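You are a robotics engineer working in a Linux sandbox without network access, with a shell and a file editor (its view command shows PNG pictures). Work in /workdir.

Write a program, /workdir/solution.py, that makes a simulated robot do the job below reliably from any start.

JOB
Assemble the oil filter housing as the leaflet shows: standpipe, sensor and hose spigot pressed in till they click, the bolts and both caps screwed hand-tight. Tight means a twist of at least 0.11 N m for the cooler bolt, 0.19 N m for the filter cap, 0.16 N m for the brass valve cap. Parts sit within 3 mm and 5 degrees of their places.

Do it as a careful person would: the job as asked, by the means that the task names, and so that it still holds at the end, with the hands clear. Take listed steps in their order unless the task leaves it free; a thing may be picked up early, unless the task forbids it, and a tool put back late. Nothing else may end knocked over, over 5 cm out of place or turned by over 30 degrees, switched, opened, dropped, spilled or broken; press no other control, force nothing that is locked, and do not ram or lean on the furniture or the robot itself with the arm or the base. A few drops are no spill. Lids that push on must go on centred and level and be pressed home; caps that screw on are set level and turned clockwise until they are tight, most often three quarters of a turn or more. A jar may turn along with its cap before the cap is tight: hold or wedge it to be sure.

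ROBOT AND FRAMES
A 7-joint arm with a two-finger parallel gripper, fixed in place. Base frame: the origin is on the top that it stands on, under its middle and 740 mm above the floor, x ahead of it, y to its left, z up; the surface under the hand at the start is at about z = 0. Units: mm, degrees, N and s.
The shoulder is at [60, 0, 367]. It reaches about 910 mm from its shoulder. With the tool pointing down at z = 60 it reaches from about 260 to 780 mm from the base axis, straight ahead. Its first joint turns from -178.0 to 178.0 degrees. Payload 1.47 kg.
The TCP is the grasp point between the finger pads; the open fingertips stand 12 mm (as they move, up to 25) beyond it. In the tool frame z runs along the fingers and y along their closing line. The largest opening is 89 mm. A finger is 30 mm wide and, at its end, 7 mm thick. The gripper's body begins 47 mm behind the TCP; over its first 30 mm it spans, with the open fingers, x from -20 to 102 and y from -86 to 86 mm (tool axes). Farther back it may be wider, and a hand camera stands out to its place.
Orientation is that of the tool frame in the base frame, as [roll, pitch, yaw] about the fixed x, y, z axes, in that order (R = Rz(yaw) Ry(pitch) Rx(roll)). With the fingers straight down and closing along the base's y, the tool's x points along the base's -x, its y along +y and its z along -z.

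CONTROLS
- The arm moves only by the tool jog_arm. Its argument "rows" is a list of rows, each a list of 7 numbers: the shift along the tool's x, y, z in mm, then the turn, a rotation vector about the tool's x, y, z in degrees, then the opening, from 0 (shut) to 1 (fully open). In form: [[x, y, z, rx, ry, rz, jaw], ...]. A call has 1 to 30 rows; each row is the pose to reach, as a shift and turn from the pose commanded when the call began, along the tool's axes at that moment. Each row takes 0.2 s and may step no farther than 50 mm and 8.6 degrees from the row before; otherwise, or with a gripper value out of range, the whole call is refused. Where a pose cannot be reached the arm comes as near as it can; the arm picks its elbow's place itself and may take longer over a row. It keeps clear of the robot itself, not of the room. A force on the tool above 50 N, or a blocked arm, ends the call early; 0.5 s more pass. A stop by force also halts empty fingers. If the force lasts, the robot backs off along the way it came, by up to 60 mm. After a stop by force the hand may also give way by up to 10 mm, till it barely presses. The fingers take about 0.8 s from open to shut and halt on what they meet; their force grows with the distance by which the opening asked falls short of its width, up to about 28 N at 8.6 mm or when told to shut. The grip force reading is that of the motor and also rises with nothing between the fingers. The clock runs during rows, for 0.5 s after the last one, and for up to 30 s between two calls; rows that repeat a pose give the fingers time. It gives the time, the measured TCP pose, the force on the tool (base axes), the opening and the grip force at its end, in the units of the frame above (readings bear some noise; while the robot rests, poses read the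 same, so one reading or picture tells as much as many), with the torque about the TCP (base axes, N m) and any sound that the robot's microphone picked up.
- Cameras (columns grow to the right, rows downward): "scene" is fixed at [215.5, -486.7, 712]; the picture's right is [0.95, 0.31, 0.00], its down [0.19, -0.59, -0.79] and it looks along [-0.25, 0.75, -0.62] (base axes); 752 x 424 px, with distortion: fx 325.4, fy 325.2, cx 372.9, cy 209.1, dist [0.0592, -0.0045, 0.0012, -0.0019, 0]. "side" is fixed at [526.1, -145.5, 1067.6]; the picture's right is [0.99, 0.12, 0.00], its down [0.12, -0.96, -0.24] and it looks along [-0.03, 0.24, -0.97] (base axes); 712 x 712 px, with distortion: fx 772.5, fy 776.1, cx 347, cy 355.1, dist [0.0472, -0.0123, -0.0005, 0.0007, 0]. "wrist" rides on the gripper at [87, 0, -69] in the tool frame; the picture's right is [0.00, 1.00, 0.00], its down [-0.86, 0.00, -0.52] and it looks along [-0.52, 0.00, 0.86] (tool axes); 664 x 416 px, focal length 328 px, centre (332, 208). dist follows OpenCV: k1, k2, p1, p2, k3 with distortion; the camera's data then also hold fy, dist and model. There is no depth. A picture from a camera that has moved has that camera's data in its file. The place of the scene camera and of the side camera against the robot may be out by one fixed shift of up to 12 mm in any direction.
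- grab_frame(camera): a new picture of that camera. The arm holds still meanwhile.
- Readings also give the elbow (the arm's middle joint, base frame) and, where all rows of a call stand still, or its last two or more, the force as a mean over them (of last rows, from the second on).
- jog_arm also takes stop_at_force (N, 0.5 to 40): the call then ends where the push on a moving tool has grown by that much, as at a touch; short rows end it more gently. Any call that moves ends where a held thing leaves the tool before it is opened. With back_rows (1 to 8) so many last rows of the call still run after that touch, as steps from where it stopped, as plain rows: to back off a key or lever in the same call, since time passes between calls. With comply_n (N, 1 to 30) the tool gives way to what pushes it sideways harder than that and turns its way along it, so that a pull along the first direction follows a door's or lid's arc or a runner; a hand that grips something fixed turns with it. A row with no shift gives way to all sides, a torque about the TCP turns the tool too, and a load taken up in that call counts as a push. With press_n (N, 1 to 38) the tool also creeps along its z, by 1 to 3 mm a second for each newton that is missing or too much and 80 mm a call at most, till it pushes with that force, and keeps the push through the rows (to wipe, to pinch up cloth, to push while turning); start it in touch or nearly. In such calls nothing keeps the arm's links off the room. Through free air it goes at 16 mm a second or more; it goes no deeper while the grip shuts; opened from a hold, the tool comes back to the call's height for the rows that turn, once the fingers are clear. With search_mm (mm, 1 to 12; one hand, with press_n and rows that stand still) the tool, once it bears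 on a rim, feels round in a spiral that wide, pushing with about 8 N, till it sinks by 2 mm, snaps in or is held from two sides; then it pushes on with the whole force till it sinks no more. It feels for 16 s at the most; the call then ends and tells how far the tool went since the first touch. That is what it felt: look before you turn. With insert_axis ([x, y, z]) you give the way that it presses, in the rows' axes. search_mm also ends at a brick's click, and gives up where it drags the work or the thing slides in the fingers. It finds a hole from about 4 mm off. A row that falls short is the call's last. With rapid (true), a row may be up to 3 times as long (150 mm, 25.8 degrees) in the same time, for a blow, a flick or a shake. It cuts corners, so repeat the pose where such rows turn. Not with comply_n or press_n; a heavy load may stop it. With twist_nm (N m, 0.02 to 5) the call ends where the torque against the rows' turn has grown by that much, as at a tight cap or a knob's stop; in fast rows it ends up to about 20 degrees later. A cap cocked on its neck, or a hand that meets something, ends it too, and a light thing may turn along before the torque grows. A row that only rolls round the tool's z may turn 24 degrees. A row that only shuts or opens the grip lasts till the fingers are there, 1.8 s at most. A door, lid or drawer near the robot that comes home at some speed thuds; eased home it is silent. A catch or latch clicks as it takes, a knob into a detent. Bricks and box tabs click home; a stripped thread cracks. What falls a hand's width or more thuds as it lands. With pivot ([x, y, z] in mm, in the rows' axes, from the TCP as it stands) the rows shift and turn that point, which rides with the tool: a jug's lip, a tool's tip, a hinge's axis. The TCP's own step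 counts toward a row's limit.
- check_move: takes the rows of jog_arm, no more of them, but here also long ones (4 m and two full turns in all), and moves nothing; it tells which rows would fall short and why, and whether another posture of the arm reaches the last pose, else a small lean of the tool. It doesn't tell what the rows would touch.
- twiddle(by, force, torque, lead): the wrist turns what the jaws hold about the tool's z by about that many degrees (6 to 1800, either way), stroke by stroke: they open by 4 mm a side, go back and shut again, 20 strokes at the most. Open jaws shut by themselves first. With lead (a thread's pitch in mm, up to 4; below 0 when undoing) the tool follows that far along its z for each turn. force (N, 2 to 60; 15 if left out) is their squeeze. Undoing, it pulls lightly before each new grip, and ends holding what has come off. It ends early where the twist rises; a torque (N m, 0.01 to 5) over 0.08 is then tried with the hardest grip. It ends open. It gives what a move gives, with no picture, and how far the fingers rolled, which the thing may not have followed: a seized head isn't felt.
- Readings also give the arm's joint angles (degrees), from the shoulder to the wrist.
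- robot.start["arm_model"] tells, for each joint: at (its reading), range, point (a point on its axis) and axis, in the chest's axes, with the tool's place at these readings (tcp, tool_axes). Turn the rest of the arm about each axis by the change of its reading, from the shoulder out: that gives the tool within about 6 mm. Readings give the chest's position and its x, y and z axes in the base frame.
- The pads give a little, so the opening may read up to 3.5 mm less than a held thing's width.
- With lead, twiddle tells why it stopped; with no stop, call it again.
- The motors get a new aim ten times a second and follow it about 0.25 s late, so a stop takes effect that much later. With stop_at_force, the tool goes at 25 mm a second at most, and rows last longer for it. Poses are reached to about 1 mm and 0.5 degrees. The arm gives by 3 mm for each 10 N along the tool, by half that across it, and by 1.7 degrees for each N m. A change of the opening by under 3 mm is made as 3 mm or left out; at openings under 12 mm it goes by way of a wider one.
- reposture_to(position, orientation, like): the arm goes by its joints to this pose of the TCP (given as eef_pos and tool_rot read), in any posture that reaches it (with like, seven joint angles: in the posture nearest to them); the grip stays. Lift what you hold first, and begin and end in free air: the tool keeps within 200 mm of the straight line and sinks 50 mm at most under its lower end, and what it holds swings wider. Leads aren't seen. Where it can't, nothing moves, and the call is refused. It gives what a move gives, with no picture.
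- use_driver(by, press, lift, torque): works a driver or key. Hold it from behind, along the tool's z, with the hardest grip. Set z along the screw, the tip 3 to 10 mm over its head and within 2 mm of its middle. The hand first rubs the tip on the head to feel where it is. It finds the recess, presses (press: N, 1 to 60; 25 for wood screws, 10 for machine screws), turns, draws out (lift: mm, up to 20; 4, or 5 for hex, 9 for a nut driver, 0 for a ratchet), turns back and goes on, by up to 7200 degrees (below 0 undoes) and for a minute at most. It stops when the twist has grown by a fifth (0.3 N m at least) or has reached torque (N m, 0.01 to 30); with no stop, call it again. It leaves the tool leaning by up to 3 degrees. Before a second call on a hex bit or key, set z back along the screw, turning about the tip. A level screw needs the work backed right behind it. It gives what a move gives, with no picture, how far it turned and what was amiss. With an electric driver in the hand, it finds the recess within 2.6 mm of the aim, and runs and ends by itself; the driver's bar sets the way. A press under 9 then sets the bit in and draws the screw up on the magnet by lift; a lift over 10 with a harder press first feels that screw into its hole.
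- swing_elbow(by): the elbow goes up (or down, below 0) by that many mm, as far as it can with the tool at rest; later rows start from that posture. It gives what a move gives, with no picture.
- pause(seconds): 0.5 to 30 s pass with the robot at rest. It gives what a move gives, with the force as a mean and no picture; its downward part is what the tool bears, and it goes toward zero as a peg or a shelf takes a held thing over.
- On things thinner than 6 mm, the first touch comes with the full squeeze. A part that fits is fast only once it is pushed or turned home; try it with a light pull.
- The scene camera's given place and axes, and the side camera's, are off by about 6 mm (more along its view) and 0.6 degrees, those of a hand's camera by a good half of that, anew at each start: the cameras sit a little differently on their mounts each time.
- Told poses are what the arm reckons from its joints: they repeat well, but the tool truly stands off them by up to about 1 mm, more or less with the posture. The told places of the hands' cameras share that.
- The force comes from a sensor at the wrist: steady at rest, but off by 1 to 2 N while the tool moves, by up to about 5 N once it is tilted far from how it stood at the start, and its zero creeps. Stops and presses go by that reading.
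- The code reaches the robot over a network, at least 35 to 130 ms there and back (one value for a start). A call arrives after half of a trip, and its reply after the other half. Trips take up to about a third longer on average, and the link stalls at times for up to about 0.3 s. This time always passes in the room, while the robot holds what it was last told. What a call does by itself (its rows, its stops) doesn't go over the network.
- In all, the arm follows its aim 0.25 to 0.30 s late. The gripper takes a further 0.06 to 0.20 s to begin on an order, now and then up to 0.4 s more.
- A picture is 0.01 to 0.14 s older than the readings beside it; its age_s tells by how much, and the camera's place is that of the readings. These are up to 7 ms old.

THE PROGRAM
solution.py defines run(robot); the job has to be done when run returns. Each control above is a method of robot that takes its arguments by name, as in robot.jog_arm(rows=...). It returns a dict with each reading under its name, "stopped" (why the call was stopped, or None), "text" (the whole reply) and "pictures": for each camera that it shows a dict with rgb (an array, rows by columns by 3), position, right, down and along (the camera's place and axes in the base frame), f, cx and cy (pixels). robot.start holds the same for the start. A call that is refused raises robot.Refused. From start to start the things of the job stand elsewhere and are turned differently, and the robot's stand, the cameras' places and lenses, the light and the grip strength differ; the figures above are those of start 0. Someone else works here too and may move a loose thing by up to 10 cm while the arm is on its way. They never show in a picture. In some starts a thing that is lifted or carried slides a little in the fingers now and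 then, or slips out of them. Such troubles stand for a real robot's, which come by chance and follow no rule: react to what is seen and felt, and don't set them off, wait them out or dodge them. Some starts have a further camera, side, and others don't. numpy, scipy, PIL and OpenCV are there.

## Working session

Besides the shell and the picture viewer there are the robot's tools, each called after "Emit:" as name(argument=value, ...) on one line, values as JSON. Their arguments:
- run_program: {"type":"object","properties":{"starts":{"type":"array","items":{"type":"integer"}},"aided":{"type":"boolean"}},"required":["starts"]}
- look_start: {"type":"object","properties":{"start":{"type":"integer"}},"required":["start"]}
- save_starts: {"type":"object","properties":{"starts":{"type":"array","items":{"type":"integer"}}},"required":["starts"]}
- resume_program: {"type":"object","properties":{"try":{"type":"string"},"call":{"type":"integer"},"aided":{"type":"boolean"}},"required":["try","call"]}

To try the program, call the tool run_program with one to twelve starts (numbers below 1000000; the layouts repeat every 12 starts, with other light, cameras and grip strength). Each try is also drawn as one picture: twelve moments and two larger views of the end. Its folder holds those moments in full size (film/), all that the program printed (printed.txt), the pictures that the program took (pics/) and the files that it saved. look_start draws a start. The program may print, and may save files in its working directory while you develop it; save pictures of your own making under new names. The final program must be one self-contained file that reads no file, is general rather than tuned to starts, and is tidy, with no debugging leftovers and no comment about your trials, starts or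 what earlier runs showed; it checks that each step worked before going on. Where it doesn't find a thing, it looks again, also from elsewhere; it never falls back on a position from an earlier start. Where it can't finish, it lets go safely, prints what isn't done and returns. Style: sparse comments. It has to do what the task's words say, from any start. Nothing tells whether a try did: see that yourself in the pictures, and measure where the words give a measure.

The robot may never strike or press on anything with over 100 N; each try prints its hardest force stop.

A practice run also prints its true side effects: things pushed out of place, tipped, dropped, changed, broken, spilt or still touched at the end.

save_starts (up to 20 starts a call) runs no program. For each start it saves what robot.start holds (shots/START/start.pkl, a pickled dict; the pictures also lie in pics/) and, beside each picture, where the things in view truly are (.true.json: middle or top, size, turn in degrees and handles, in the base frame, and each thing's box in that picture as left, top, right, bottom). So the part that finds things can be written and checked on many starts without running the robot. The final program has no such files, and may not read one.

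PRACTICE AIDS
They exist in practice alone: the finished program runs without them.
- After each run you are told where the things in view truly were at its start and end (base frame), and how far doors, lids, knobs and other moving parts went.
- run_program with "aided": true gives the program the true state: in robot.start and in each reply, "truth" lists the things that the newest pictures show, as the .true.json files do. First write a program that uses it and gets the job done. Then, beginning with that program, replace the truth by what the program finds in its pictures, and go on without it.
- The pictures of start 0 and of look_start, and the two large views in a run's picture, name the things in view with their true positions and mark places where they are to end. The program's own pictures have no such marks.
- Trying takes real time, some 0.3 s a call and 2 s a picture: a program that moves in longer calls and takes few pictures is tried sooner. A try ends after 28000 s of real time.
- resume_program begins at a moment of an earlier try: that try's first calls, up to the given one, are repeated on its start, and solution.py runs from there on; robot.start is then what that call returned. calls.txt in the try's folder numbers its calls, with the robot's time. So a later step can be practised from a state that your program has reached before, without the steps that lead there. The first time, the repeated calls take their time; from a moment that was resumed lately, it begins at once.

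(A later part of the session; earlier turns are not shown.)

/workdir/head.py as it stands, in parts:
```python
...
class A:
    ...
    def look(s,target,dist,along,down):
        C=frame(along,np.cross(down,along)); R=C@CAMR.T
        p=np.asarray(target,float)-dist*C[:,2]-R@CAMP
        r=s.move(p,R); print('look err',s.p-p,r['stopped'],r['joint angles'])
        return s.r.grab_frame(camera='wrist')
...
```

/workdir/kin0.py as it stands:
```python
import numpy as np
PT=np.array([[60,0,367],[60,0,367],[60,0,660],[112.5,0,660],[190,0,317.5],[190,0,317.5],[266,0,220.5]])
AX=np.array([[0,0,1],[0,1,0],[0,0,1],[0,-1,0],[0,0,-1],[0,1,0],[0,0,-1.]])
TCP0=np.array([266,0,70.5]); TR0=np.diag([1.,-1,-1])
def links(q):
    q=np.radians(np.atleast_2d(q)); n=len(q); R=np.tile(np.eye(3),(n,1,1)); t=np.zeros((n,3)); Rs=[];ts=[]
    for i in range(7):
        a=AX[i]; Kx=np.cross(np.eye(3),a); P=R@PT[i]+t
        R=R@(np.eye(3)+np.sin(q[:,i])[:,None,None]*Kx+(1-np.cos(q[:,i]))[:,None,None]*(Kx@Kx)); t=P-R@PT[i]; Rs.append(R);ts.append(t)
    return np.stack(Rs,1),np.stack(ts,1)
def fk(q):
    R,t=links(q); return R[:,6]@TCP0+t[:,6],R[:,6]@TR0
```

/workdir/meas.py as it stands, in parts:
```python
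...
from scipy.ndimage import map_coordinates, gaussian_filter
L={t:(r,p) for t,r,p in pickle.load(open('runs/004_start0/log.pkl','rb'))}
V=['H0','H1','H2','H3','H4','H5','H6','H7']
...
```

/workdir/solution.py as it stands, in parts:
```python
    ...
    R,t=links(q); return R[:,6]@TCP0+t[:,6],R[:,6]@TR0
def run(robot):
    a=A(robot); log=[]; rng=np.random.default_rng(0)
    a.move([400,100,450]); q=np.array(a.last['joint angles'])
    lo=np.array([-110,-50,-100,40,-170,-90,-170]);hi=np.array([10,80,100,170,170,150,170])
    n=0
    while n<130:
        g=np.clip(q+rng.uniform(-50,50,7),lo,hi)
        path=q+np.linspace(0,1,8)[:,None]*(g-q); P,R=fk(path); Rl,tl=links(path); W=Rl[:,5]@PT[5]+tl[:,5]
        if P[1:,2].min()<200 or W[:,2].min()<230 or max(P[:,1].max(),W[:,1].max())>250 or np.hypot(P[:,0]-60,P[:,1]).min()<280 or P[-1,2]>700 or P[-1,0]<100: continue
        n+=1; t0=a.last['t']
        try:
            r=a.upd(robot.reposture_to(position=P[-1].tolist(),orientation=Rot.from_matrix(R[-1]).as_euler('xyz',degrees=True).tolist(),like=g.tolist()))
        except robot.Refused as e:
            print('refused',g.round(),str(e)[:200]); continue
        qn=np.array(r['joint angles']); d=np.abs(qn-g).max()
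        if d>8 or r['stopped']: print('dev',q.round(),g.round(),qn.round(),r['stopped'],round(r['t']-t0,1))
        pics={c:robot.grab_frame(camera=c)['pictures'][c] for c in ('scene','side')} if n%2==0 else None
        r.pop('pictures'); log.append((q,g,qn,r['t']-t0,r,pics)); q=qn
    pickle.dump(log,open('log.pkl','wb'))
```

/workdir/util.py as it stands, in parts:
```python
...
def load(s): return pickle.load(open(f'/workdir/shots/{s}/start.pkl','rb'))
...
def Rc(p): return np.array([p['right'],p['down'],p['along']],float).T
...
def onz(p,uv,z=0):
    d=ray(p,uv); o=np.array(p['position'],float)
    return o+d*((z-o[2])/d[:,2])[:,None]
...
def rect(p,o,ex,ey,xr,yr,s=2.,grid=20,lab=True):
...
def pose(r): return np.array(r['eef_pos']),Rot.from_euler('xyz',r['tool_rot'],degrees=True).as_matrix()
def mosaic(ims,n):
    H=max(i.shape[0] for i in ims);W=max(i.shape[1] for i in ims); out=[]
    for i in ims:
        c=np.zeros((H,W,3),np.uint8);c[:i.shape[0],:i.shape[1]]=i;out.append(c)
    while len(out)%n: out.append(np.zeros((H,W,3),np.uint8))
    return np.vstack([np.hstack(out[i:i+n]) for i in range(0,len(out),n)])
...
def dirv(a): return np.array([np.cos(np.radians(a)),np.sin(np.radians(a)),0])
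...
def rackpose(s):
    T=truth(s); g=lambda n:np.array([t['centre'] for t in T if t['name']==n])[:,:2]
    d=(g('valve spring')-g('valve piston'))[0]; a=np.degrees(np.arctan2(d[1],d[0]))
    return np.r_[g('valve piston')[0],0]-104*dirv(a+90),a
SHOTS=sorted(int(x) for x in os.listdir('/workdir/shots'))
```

```bash
cd /workdir; python3 - <<'E'
import re
s=open('kin0.py').read()
s=re.sub(r'PT=.*\nAX=.*\nTCP0=.*\n','''PT=np.array([[60,0,367],[60,0,367],[60,0,660],[112.5,0,660],[35,0,1002.5],[35,0,1002.5],[-41,0,1099.5]])
AX=np.array([[0,0,1],[0,1,0],[0,0,1],[0,1,0],[0,0,1],[0,1,0],[0,0,1.]])
TCP0=np.array([-41,0,1249.5]); TR0=np.diag([-1.,-1,1])
''',s)
open('kin0.py','w').write(s)
t=open('solution.py').read(); t=t[t.index('def run(robot)'):].replace('while n<130:','for _ in range(4000):\n        if n>=130: break')
open('solution.py','w').write(open('head.py').read()+s+t)
from util import *
from kin0 import *
for r in [load(s) for s in (0,1,4,8,54321)]+[l[1] for l in pickle.load(open('runs/004_start0/log.pkl','rb'))[9::6]]:
    p,R=fk(r['joint angles']); o,T=pose(r); print(p[0]-o,Rot.from_matrix(R[0]@T.T).as_rotvec(degrees=True))
E
ps aux | grep -c solution
```

```text
[-0.26  0.43 -0.35] [0.01 0.   0.07]
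[-0.21 -0.35 -0.5 ] [0.09 0.01 0.  ]
[ 0.4   0.28 -0.32] [-0.02 -0.02  0.09]
[-0.77 -0.07  0.14] [0.11 0.05 0.15]
[ 0.28 -0.07  0.36] [-0.08 -0.01  0.11]
[ 0.02  0.08 -0.22] [0.01 0.15 0.  ]
[-0.4   0.51 -0.37] [ 0.04 -0.01  0.05]
[-0.46 -0.07 -0.26] [-0.04  0.07 -0.07]
[0.14 0.64 0.2 ] [ 0.07 -0.03  0.07]
[-0.17 -0.11 -0.56] [-0.05  0.01 -0.05]
1
```

Emit:
run_program(starts=[0])

```text
start 0: the program ran to its end; ended at 250 s after 249 calls; force stops 0; side effects: none; picture: runs/007_start0/film.png
truly, at the start (base frame, mm): large orange seal middle [649.0, 110.0, 33.0], turned 8.0 degrees; small green seal middle [756.0, 125.0, 33.0], turned 8.0 degrees; small green seal middle [809.0, 133.0, 33.0], turned 8.0 degrees; large orange seal middle [703.0, 118.0, 33.0], turned 8.0 degrees; new oil cooler middle [436.0, -46.0, 24.0], turned -153.0 degrees; oil filter middle [257.0, 327.0, 36.0], turned -23.0 degrees; valve piston middle [635.0, 213.0, 35.0], turned 8.0 degrees; valve spring middle [795.0, 236.0, 31.0], turned 8.0 degrees; cooler bolt middle [603.0, 10.0, 9.0], turned 128.0 degrees; cooler bolt middle [736.0, 36.0, 9.0], turned 68.0 degrees; cooler bolt middle [417.0, 267.0, 9.0], turned -37.0 degrees; cooler bolt middle [652.0, 353.0, 9.0], turned -141.0 degrees; white standpipe middle [353.0, 300.0, 13.0], turned 8.0 degrees; filter cap middle [179.0, 198.0, 31.0], turned 58.0 degrees; brass valve cap middle [734.0, 280.0, 48.0], turned 8.0 degrees; oil pressure sensor middle [588.0, 204.0, 11.0], turned 115.0 degrees
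truly, at the end (base frame, mm): large orange seal middle [649.0, 110.0, 33.0], turned 8.0 degrees; small green seal middle [756.0, 125.0, 33.0], turned 8.0 degrees; small green seal middle [809.0, 133.0, 33.0], turned 8.0 degrees; large orange seal middle [703.0, 118.0, 33.0], turned 8.0 degrees; new oil cooler middle [436.0, -46.0, 24.0], turned -153.0 degrees; oil filter middle [257.0, 327.0, 36.0], turned -23.0 degrees; valve piston middle [635.0, 213.0, 35.0], turned 8.0 degrees; valve spring middle [795.0, 236.0, 31.0], turned 8.0 degrees; cooler bolt middle [603.0, 10.0, 9.0], turned 128.0 degrees; cooler bolt middle [736.0, 36.0, 9.0], turned 68.0 degrees; cooler bolt middle [417.0, 267.0, 9.0], turned -37.0 degrees; cooler bolt middle [652.0, 353.0, 9.0], turned -141.0 degrees; white standpipe middle [353.0, 300.0, 13.0], turned 8.0 degrees; filter cap middle [179.0, 198.0, 31.0], turned 58.0 degrees; brass valve cap middle [734.0, 280.0, 48.0], turned 8.0 degrees; oil pressure sensor middle [588.0, 204.0, 11.0], turned 115.0 degrees
refused [ -43.   15.  100.  170. -110.   98.   32.] it found no way there; nothing moved
dev [-44.  44.  47. 149. -76. -70. 165.] [-87.  32.  30. 156. -61. -90. 162.] [-114.   47.   53.  158.  -66.  -72.  151.] None 2.3
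refused [-84.  67.  72. 170. -33. -83. 120.] it found no way there; nothing moved
dev [-54.  60.  84. 164. -64. -88. 101.] [-83.  80.  94. 129. -77. -52.  98.] [-81.  53.  82. 126. -67. -76. 108.] None 2.5
dev [-80.  35.  61. 122.  39. 100. 168.] [-110.   80.   83.  106.   81.  121.  151.] [-95.  47.  52. 107. 111. 153. 155.] None 2.3
refused [-40.  77.  59.  40.  87. 150. 131.] it found no way there; nothing moved
refused [ -4.  80.  53.  40.  54. 150. 145.] it found no way there; nothing moved
refused [   0.   49.  -27.  116. -108.  133.  111.] it found no way there; nothing moved
refused [   8.   80. -100.   40.  -31.   96.   37.] it found no way there; nothing moved
dev [ -6.  63. -52.  51. -45. -14.  -4.] [  8.  80. -73.  50.   2. -20. -17.] [  8.  82. -85.  49. -10. -19.   6.] None 1.6
refused [-21.  80. -71.  84. -64.  68. -22.] it found no way there; nothing moved
```

```bash
cd /workdir; cat > carve.py <<'E'
from util import *
from kin0 import *
log=pickle.load(open('runs/007_start0/log.pkl','rb'))
d=np.array([np.abs(l[2]-l[1]).max() for l in log]); print(np.percentile(d,[50,75,90,95]),np.percentile([l[3] for l in log],[10,50,90]))
for g in ([-43,15,100,170,-110,98,32],[-84,67,72,170,-33,-83,120],[-40,77,59,40,87,150,131],[-4,80,53,40,54,150,145],[0,49,-27,116,-108,133,111],[8,80,-100,40,-31,96,37],[-21,80,-71,84,-64,68,-22],[-87,32,30,156,-61,-90,162],[-83,80,94,129,-77,-52,98],[-110,80,83,106,81,121,151],[8,80,-73,50,2,-20,-17]):
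    R,t=links(g); print(g,fk(g)[0][0],'elbow',R[0,3]@PT[3]+t[0,3],'wrist',R[0,5]@PT[5]+t[0,5])
L=[l for l in log if l[5]]
M={}
for c in ('scene','side'):
    st=np.array([l[5][c]['rgb'] for l in L]).astype(np.float32)
    bg=np.percentile(st,25,axis=0) if c=='side' else np.median(st,axis=0)
    M[c]=[]
    for im in st:
        k=np.median((im.sum(2)+1)/(bg.sum(2)+1)); df=np.abs(im/k-bg).max(2)
        white=(im.min(2)>150)&(im[...,0]-im[...,2]<30)
        M[c].append(cv2.morphologyEx(((df>25)|white).astype(np.uint8),cv2.MORPH_CLOSE,np.ones((3,3))))
gx,gy,gz=np.arange(-140,230,6.),np.arange(-160,160,6.),np.arange(200,1300,6.)
G=np.stack(np.meshgrid(gx,gy,gz,indexing='ij'),-1)
zr={0:(240,450),1:(290,620),2:(500,740),3:(580,900),4:(780,1080),5:(930,1130),6:(1080,1290)}
ims=[]
for k in range(7):
    sel=(gz>=zr[k][0])&(gz<zr[k][1]); P=G[:,:,sel].reshape(-1,3); n=np.zeros(len(P));b=np.zeros(len(P))
    for i,l in enumerate(L):
        R,t=links(l[2]); X=P@R[0,k].T+t[0,k]
        for c in M:
            p=l[5][c]; Xc=(X-p['position'])@Rc(p)+([0,0,0] if c=='scene' else [0,0,0]); xy=Xc[:,:2]/Xc[:,2:]; r2=(xy**2).sum(1,keepdims=True)
            uv=np.round(xy*(1+p['dist'][0]*r2+p['dist'][1]*r2**2)*p['f']+[p['cx'],p['cy']]).astype(int); m=M[c][i]
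            ok=(Xc[:,2]>50)&(uv[:,0]>=0)&(uv[:,1]>=0)&(uv[:,0]<m.shape[1])&(uv[:,1]<m.shape[0])&(r2[:,0]<2.5)
            n+=ok; b[ok]+=m[uv[ok,1],uv[ok,0]]==0
    V=(b/np.maximum(n,1)).reshape(len(gx),len(gy),-1)
    col=[]
    for ax,g in ((1,gx),(0,gy)):
        im=np.clip(1-V.min(ax)/.3,0,1).T; im=cv2.cvtColor(cv2.resize((im*255).astype(np.uint8),None,fx=4,fy=4,interpolation=cv2.INTER_LINEAR),cv2.COLOR_GRAY2BGR)
        for x in range(-100,201,50):
            u=int((x-g[0]+3)/1.5); cv2.line(im,(u,0),(u,999),(0,160,0)); cv2.putText(im,str(x),(u,10),0,.35,(0,0,255))
        for z in range(200,1300,50):
            v=int((z-gz[sel][0]+3)/1.5); cv2.line(im,(0,v),(999,v),(0,160,0)); cv2.putText(im,str(z),(0,v),0,.35,(0,0,255))
        col.append(im)
    ims.append(mosaic(col,1))
cv2.imwrite('v/a.png',mosaic(ims,7))
E
python3 carve.py
```

```text
[1.56 3.17 5.2  6.12] [1.6 1.9 2.6]
[-43, 15, 100, 170, -110, 98, 32] [399.07 119.59 264.49] elbow [144.28  -7.9  652.38] wrist [157.53 162.6  345.67]
[-84, 67, 72, 170, -33, -83, 120] [476.43   1.06 397.09] elbow [ 138.51 -269.32  466.55] wrist [237.51  24.34 301.39]
[-40, 77, 59, 40, 87, 150, 131] [ 510.01 -129.87  575.19] elbow [ 312.28 -152.95  406.56] wrist [ 648.16 -254.87  396.1 ]
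[-4, 80, 53, 40, 54, 150, 145] [466.79 212.43 446.81] elbow [356.24  21.32 386.76] wrist [688.66 126.79 345.68]
[0, 49, -27, 116, -108, 133, 111] [ 430.21 -344.25  438.89] elbow [311.82 -23.83 523.92] wrist [ 450.88 -179.01  241.27]
[8, 80, -100, 40, -31, 96, 37] [ 569.98 -314.94  651.54] elbow [351.37 -11.26 426.86] wrist [ 673.06 -125.95  508.56]
[-21, 80, -71, 84, -64, 68, -22] [ 160.64 -664.92  414.73] elbow [ 314.37 -150.81  401.05] wrist [ 323.02 -490.91  314.03]
[-87, 32, 30, 156, -61, -90, 162] [ 429.06 -208.64  377.75] elbow [  96.36 -192.18  591.38] wrist [ 201.54 -191.89  256.35]
[-83, 80, 94, 129, -77, -52, 98] [521.26 -17.46 651.78] elbow [ 147.07 -279.38  421.49] wrist [439.8  -85.5  416.15]
[-110, 80, 83, 106, 81, 121, 151] [ 325.76 -323.37  613.11] elbow [   9.9  -290.01  411.58] wrist [ 341.06 -397.58  366.04]
[8, 80, -73, 50, 2, -20, -17] [ 922.45 -192.12  422.33] elbow [355.37  -9.19 402.76] wrist [ 666.94 -170.66  390.1 ]/workdir/carve.py:27: RuntimeWarning: invalid value encountered in cast
  uv=np.round(xy*(1+p['dist'][0]*r2+p['dist'][1]*r2**2)*p['f']+[p['cx'],p['cy']]).astype(int); m=M[c][i]
```

View /workdir/v/a.png

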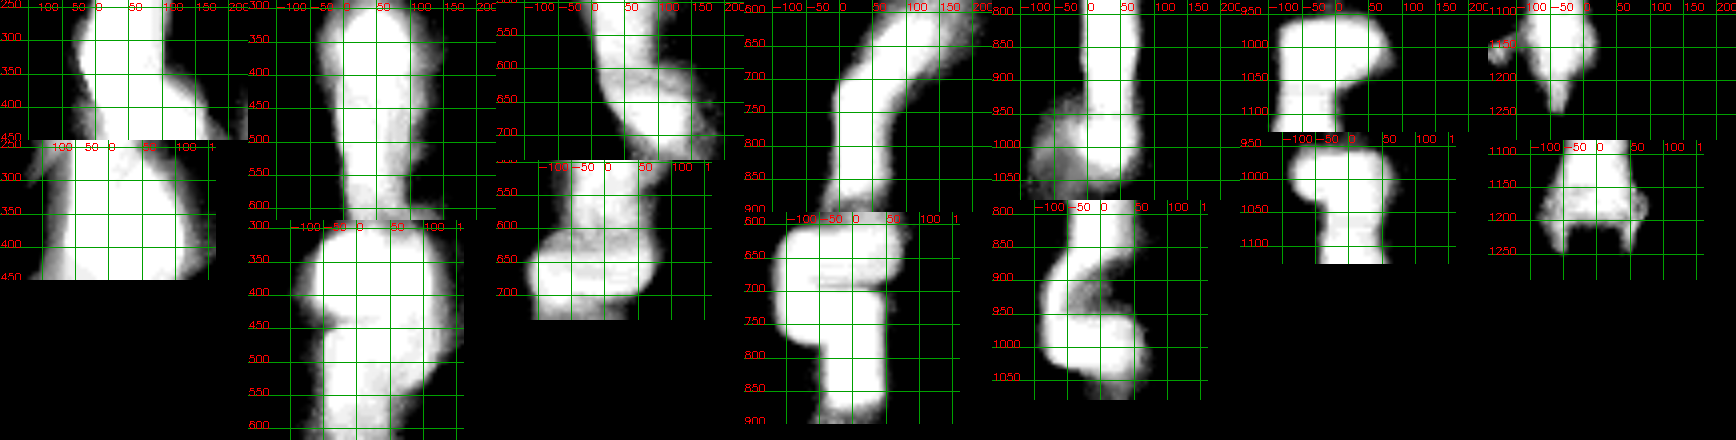

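```bash
cd /workdir; mkdir -p src
cat > src/a_base.py <<'E'
"""Assemble the oil filter housing in the leaflet's order.

Units are mm, degrees and N. A pose is a pair (position, rotation matrix) in the base frame.
"""
import itertools

import cv2
import numpy as np
from scipy.ndimage import map_coordinates
from scipy.optimize import least_squares
from scipy.spatial.transform import Rotation

EX, EY, UP = np.eye(3)


class Failed(Exception):
    """A step did not work."""


# ---------------------------------------------------------------- geometry

def norm(v):
    return np.linalg.norm(v, axis=-1)


def unit(v):
    v = np.asarray(v, float)
    return v / np.maximum(norm(v), 1e-9)[..., None]


def turn(vector):
    return Rotation.from_rotvec(np.asarray(vector, float), degrees=True).as_matrix()


def turn_of(R):
    return Rotation.from_matrix(R).as_rotvec(degrees=True)


def heading(yaw, rise=0.0):
    yaw, rise = np.radians(yaw), np.radians(rise)
    return np.array([np.cos(yaw) * np.cos(rise), np.sin(yaw) * np.cos(rise), np.sin(rise)])


def yaw_of(v):
    return float(np.degrees(np.arctan2(v[1], v[0])))


def angle(a, b):
    return float(np.degrees(np.arccos(np.clip(unit(a) @ unit(b), -1, 1))))


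def frame(z, x=None):
    """The rotation with this z axis whose x axis lies nearest to x."""
    z = unit(z)
    x = np.asarray((EX if abs(z[0]) < 0.8 else EY) if x is None else x, float)
    x = unit(x - z * (x @ z))
    return np.column_stack([x, np.cross(z, x), z])


def swing(a, b):
    """The least rotation that takes direction a to b."""
    axis = np.cross(a, b)
    return turn((unit(axis) if norm(axis) > 1e-8 else frame(a)[:, 0]) * angle(a, b))


def ring(count):
    t = np.linspace(0, 2 * np.pi, count, endpoint=False)
    return np.column_stack([np.cos(t), np.sin(t), 0 * t])


class Place:
    """An upright frame on the bench."""

    def __init__(self, origin, yaw):
        self.origin = np.array([origin[0], origin[1], origin[2] if len(origin) > 2 else 0.0], float)
        self.yaw = float(yaw)
        self.R = turn(UP * yaw)

    def at(self, points):
        return np.asarray(points, float) @ self.R.T + self.origin

    def local(self, points):
        return (np.asarray(points, float) - self.origin) @ self.R


# ---------------------------------------------------------------- pictures

class View:
    """A picture and its camera. mount is the camera's error on its bracket: shift and turn."""

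    def __init__(self, picture, mount=None):
        self.rgb = np.ascontiguousarray(picture["rgb"])
        self.told = np.array(picture["position"], float)
        axes = np.array([picture["right"], picture["down"], picture["along"]], float).T
        self.told_axes = Rotation.from_matrix(axes).as_matrix()
        self.focal = np.array([picture["f"], picture.get("fy", picture["f"])], float)
        self.centre = np.array([picture["cx"], picture["cy"]], float)
        self.dist = picture.get("dist")
        self.size = np.array(self.rgb.shape[1::-1])
        self.free = np.ones(self.rgb.shape[:2], np.uint8)
        self.maps = {}
        self.remount(np.zeros(6) if mount is None else mount)

    def remount(self, mount):
        self.eye = self.told + self.told_axes @ mount[:3]
        self.axes = self.told_axes @ turn(mount[3:])

    def project(self, points):
        c = (np.asarray(points, float) - self.eye) @ self.axes
        xy = c[..., :2] / np.maximum(c[..., 2:], 1.0)
        if self.dist is not None:
            k1, k2, p1, p2 = self.dist[:4]
            xy = np.clip(xy, -2.2, 2.2)
            x, y = xy[..., 0], xy[..., 1]
            r2 = x * x + y * y
            k = 1 + k1 * r2 + k2 * r2 * r2
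            xy = np.stack([x * k + 2 * p1 * x * y + p2 * (r2 + 2 * x * x),
                           y * k + 2 * p2 * x * y + p1 * (r2 + 2 * y * y)], -1)
        return xy * self.focal + self.centre

    def shows(self, pixels, border=4):
        inside = ((pixels >= border) & (pixels < self.size - border - 1)).all(-1)
        u, v = np.moveaxis(np.clip(pixels, 0, self.size - 1).round().astype(int), -1, 0)
        return inside & (self.free[v, u] > 0)

    def map(self, name):
        """A one-channel version of the picture in which a certain look is high."""
        if name not in self.maps:
            rgb = cv2.GaussianBlur(self.rgb.astype(np.float32), (0, 0), 0.6)
            r, g, b = np.moveaxis(np.log(rgb + 12), -1, 0)
            if name == "light":
                out = (r + g + b) / 3
            elif name == "dark":
                out = -(r + g + b) / 3
            elif name == "orange":
                out = r - g
            elif name == "green":
                out = g - (r + b) / 2
            elif name == "blue":
                out = b - r
            elif name == "yellow":
                out = (r + g) / 2 - b
            else:
                out = (r + b) / 2 - g
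            self.maps[name] = out
        return self.maps[name]

    def flatten(self, image, grid):
        """Resample an image at a grid of points in the room; also tell which of them it shows."""
        pixels = self.project(grid).astype(np.float32)
        out = cv2.remap(image, pixels[..., 0], pixels[..., 1], cv2.INTER_LINEAR, borderMode=cv2.BORDER_REPLICATE)
        return out, self.shows(pixels)


def level_grid(low, high, step, z):
    x, y = np.meshgrid(np.arange(low[0], high[0], step), np.arange(low[1], high[1], step))
    return np.stack([x, y, np.full_like(x, z, dtype=float)], -1).astype(float)


def blur(image, sigma):
    return cv2.GaussianBlur(image, (0, 0), sigma)
E
cat > t_station.py <<'E'
from util import *
exec(open('src/a_base.py').read())
DECK=43.7
HOLES={'bolt':[(66,-28),(66,28),(-66,28),(-66,-28)],'orange':[(-32,-20),(32,20)],'green':[(32,-20),(-32,20)],'spigot':[(43,-68)],'sensor':[(-19,-68)]}
def pattern_search(marks,grid,yaws):
    step=grid[0,1,0]-grid[0,0,0]; pad=int(260/step); h,w=grid.shape[:2]
    padded=[(np.pad(m,pad),np.array(pts,float)) for m,pts in marks]
    best=(-1e9,None)
    for yaw in yaws:
        R=turn(UP*yaw)[:2,:2]; total=np.zeros((h,w),np.float32)
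        for m,pts in padded:
            for u,v in np.round(pts@R.T/step).astype(int)+pad: total+=m[v:v+h,u:u+w]
        i=np.unravel_index(total.argmax(),total.shape)
        if total[i]>best[0]: best=(float(total[i]),Place(grid[i][:2],yaw))
    return best
def spots(view,name,grid,radius,full):
    step=grid[0,1,0]-grid[0,0,0]; im,seen=view.flatten(view.map(name),grid)
    return np.clip((blur(im,radius/step*.6)-blur(im,radius/step*2))/full,-.5,1)*seen
import time
out={}
for s in SHOTS:
    d=load(s); o,a=rackpose(s); line=f'{s} '
    for c in ('scene','side','wrist'):
        v=View(d['pictures'][c]); t0=time.time()
        g=level_grid((-800,-850),(950,850),4,36)
        sc,pl=pattern_search([(spots(v,'orange',g,10,.15),[(0,0),(54,0)]),(spots(v,'green',g,9,.15),[(108,0),(162,0)]),(spots(v,'blue',g,7,.15),[(162,104)]),(spots(v,'yellow',g,14,.15),[(108,156)])],g,range(0,360,3))
        e=norm(pl.origin-o); line+=f'| {c} {sc:.1f} {e:.0f} '
        g=level_grid(o-450,o+450,2.5,DECK)
        sc,h=pattern_search([(spots(v,'dark',g,9,.15),HOLES['orange']+HOLES['green']+HOLES['spigot']+HOLES['sensor']),(spots(v,'dark',g,5,.15)*.5,HOLES['bolt']),(spots(v,'light',g,22,.1)*.5,[(0,0),(10,-50),(-50,-55),(-100,0),(0,25),(55,0)])],g,np.arange(a-30,a+30,2))
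        line+=f'H {sc:.1f} {Place(o,a).local(h.origin)[:2].round()} {h.yaw-a:.0f} '
        if c=='side' and s<12: out[s]=(h.origin,h.yaw)
    if s<15 or 1: print(line)
pickle.dump(out,open('v/hous.pkl','wb'))
E
python3 t_station.py
```

```text
0 | scene 6.0 38 H 10.5 [-186.  130.] -8 | side 6.0 18 H 11.0 [-189.  108.] -10 | wrist 2.4 280 H 11.0 [-190.  101.] -10 
1 | scene 6.0 15 H 9.5 [-130.    6.] 0 | side 6.0 2 H 11.0 [-147.   13.] 0 | wrist 2.8 102 H 8.1 [-313.  379.] -8 
2 | scene 6.0 7 H 9.8 [-165.   80.] 0 | side 6.0 10 H 11.0 [-168.   85.] 0 | wrist 3.1 630 H 8.0 [-158.   90.] -4 
3 | scene 6.0 26 H 9.2 [-146.   77.] -2 | side 6.0 11 H 10.2 [-152.   79.] -4 | wrist 6.0 8 H 11.0 [-138.   75.] -4 
4 | scene 6.0 17 H 10.9 [-145.   57.] 6 | side 6.0 11 H 11.0 [-149.   54.] 6 | wrist 6.0 16 H 9.5 [-150.   56.] 4 
5 | scene 6.0 16 H 11.0 [-162.  102.] 0 | side 6.0 10 H 11.0 [-160.   90.] 0 | wrist 4.9 9 H 11.0 [-165.   88.] 0 
6 | scene 6.0 8 H 10.4 [-164.   94.] 0 | side 6.0 17 H 11.0 [-171.  101.] -2 | wrist 6.0 12 H 11.0 [-168.   83.] -2 
7 | scene 6.0 8 H 11.0 [-170.   88.] -2 | side 6.0 7 H 7.8 [-175.   85.] 2 | wrist 6.0 13 H 10.5 [-172.   82.] -2 
8 | scene 6.0 17 H 11.0 [-180.   88.] 0 | side 6.0 14 H 11.0 [-171.   90.] -2 | wrist 5.2 13 H 11.0 [-164.   87.] -2 
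9 | scene 6.0 4 H 11.0 [-165.   90.] -2 | side 6.0 8 H 10.9 [-170.   98.] 0 | wrist 6.0 8 H 10.5 [-165.   88.] -2 
10 | scene 6.0 15 H 11.0 [-170.   88.] -2 | side 6.0 1 H 11.0 [-165.   98.] 0 | wrist 6.0 7 H 7.1 [122.  80.] -4 
11 | scene 6.0 24 H 11.0 [-113.  147.] -2 | side 6.0 1 H 11.0 [-121.  164.] -2 | wrist 5.0 12 H 8.5 [-38.  15.] -14 
12 | scene 6.0 11 H 11.0 [-173.   98.] -10 | side 6.0 24 H 11.0 [-191.  113.] -10 | wrist 6.0 23 H 11.0 [-183.   97.] -8 
13 | scene 6.0 14 H 9.6 [-155.   31.] 0 | side 6.0 18 H 11.0 [-157.   26.] -2 | wrist 6.0 9 H 8.0 [-152.   23.] 0 
14 | scene 6.0 6 H 8.8 [-93.  70.] 22 | side 6.0 9 H 10.8 [-155.   82.] 0 | wrist 2.3 390 H 11.0 [-160.   87.] 0 
15 | scene 6.0 25 H 10.2 [-118.   79.] -2 | side 6.0 11 H 10.7 [-139.   76.] -2 | wrist 5.5 11 H 11.0 [-140.   73.] -4 
16 | scene 6.0 22 H 11.0 [-157.   50.] 6 | side 6.0 16 H 8.8 [-158.   60.] 4 | wrist 6.0 9 H 11.0 [-142.   55.] 6 
17 | scene 6.0 10 H 10.9 [-158.   82.] 2 | side 6.0 7 H 11.0 [-168.   92.] 0 | wrist 5.2 14 H 10.5 [-162.   88.] -2 
18 | scene 6.0 12 H 10.0 [-163.   95.] 0 | side 6.0 18 H 11.0 [-173.   85.] -2 | wrist 6.0 12 H 11.0 [-164.   80.] 0 
19 | scene 6.0 4 H 11.0 [-172.   88.] -2 | side 6.0 12 H 10.5 [-192.   92.] 2 | wrist 6.0 22 H 11.0 [-175.   80.] -2 
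20 | scene 6.0 7 H 11.0 [-164.   83.] 0 | side 6.0 11 H 10.7 [-171.   80.] 0 | wrist 5.6 13 H 11.0 [-157.   83.] -2 
21 | scene 6.0 20 H 11.0 [-162.   78.] -2 | side 6.0 3 H 11.0 [-165.   95.] -2 | wrist 5.0 16 H 8.5 [110. -32.] -10 
22 | scene 6.0 4 H 11.0 [-155.   90.] 0 | side 6.0 20 H 11.0 [-155.   82.] 0 | wrist 6.0 12 H 7.3 [120.  68.] -4 
23 | scene 5.0 9 H 11.0 [-116.  162.] -2 | side 6.0 5 H 10.6 [-129.  164.] -0 | wrist 5.8 21 H 10.2 [-131.  154.] -0 
24 | scene 6.0 8 H 9.6 [-170.  103.] -8 | side 6.0 4 H 11.0 [-177.  101.] -10 | wrist 3.1 8 H 11.0 [-187.  105.] -8 
25 | scene 6.0 10 H 8.5 [-150.   23.] 0 | side 6.0 9 H 10.8 [-162.   24.] 2 | wrist 2.1 655 H 7.4 [-303.  354.] -8 
26 | scene 6.0 29 H 10.9 [-160.  105.] 0 | side 6.0 13 H 11.0 [-155.   87.] 0 | wrist 2.8 196 H 11.0 [-162.   92.] -2 
32 | scene 6.0 10 H 11.0 [-157.   87.] -2 | side 6.0 22 H 10.6 [-164.   97.] 0 | wrist 6.0 7 H 7.1 [124.  78.] -4 
34 | scene 6.0 17 H 11.0 [-160.   78.] 0 | side 6.0 16 H 9.9 [-170.   85.] 0 | wrist 6.0 11 H 7.4 [30. 22.] 4 
1000 | scene 6.0 7 H 11.0 [-151.   66.] 4 | side 6.0 17 H 11.0 [-160.   63.] 4 | wrist 6.0 23 H 8.3 [113. -43.] -2 
54321 | scene 6.0 27 H 11.0 [-160.   65.] -2 | side 6.0 19 H 10.9 [-168.   80.] 0 | wrist 5.0 30 H 8.2 [65.  5.] -6 
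777777 | scene 6.0 3 H 11.0 [-162.   88.] -2 | side 6.0 3 H 11.0 [-160.   92.] 0 | wrist 6.0 13 H 10.5 [-160.   85.] 0 
```

```bash
cd /workdir; python3 -c "
from util import *
H=pickle.load(open('v/hous.pkl','rb'))
ims=[]
for s in range(12):
    o,a=H[s]; a=round(a/45)*45
    P=load(s)['pictures']
    im=rect(P['side'],o,dirv(a),-dirv(a+90),(-560,620),(-520,330),.42,100)
    im2=rect(P['scene'],o,dirv(a),-dirv(a+90),(-560,620),(-520,330),.42,100)
    m=(im[...,0]<8)&(im[...,2]<70); im[m]=im2[m]
    cv2.putText(im,str(s),(30,40),0,.8,(0,255,255),2); ims.append(im)
    print(s,o[:2],a,round(H[s][1]-a),'base at',(np.array([60,0,0])-o)@np.array([dirv(a),dirv(a+90)]).T)
cv2.imwrite('v/a.png',mosaic(ims,4))
"
```

```text
0 [447.3  190.06] 0 -2 base at [-387.3  -190.06]
1 [ 274.5  -357.14] -90 0 base at [-357.14 -214.5 ]
2 [550.5 118. ] 180 0 base at [490.5 118. ]
3 [ 445.43 -111.3 ] -45 -1 base at [-351.24 -193.84]
4 [452.94 228.64] 0 0 base at [-392.94 -228.64]
5 [357. 287.] 0 0 base at [-297. -287.]
6 [419.46 -69.04] -45 -2 base at [-303.   -205.36]
7 [401. 185.] 0 2 base at [-341. -185.]
8 [ 41.54 376.96] 45 -2 base at [-253.5  -279.61]
9 [397.  294.5] 0 0 base at [-337.  -294.5]
10 [252.  294.5] 0 0 base at [-192.  -294.5]
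11 [507.36 244.  ] 0 -2 base at [-447.36 -244.  ]
```

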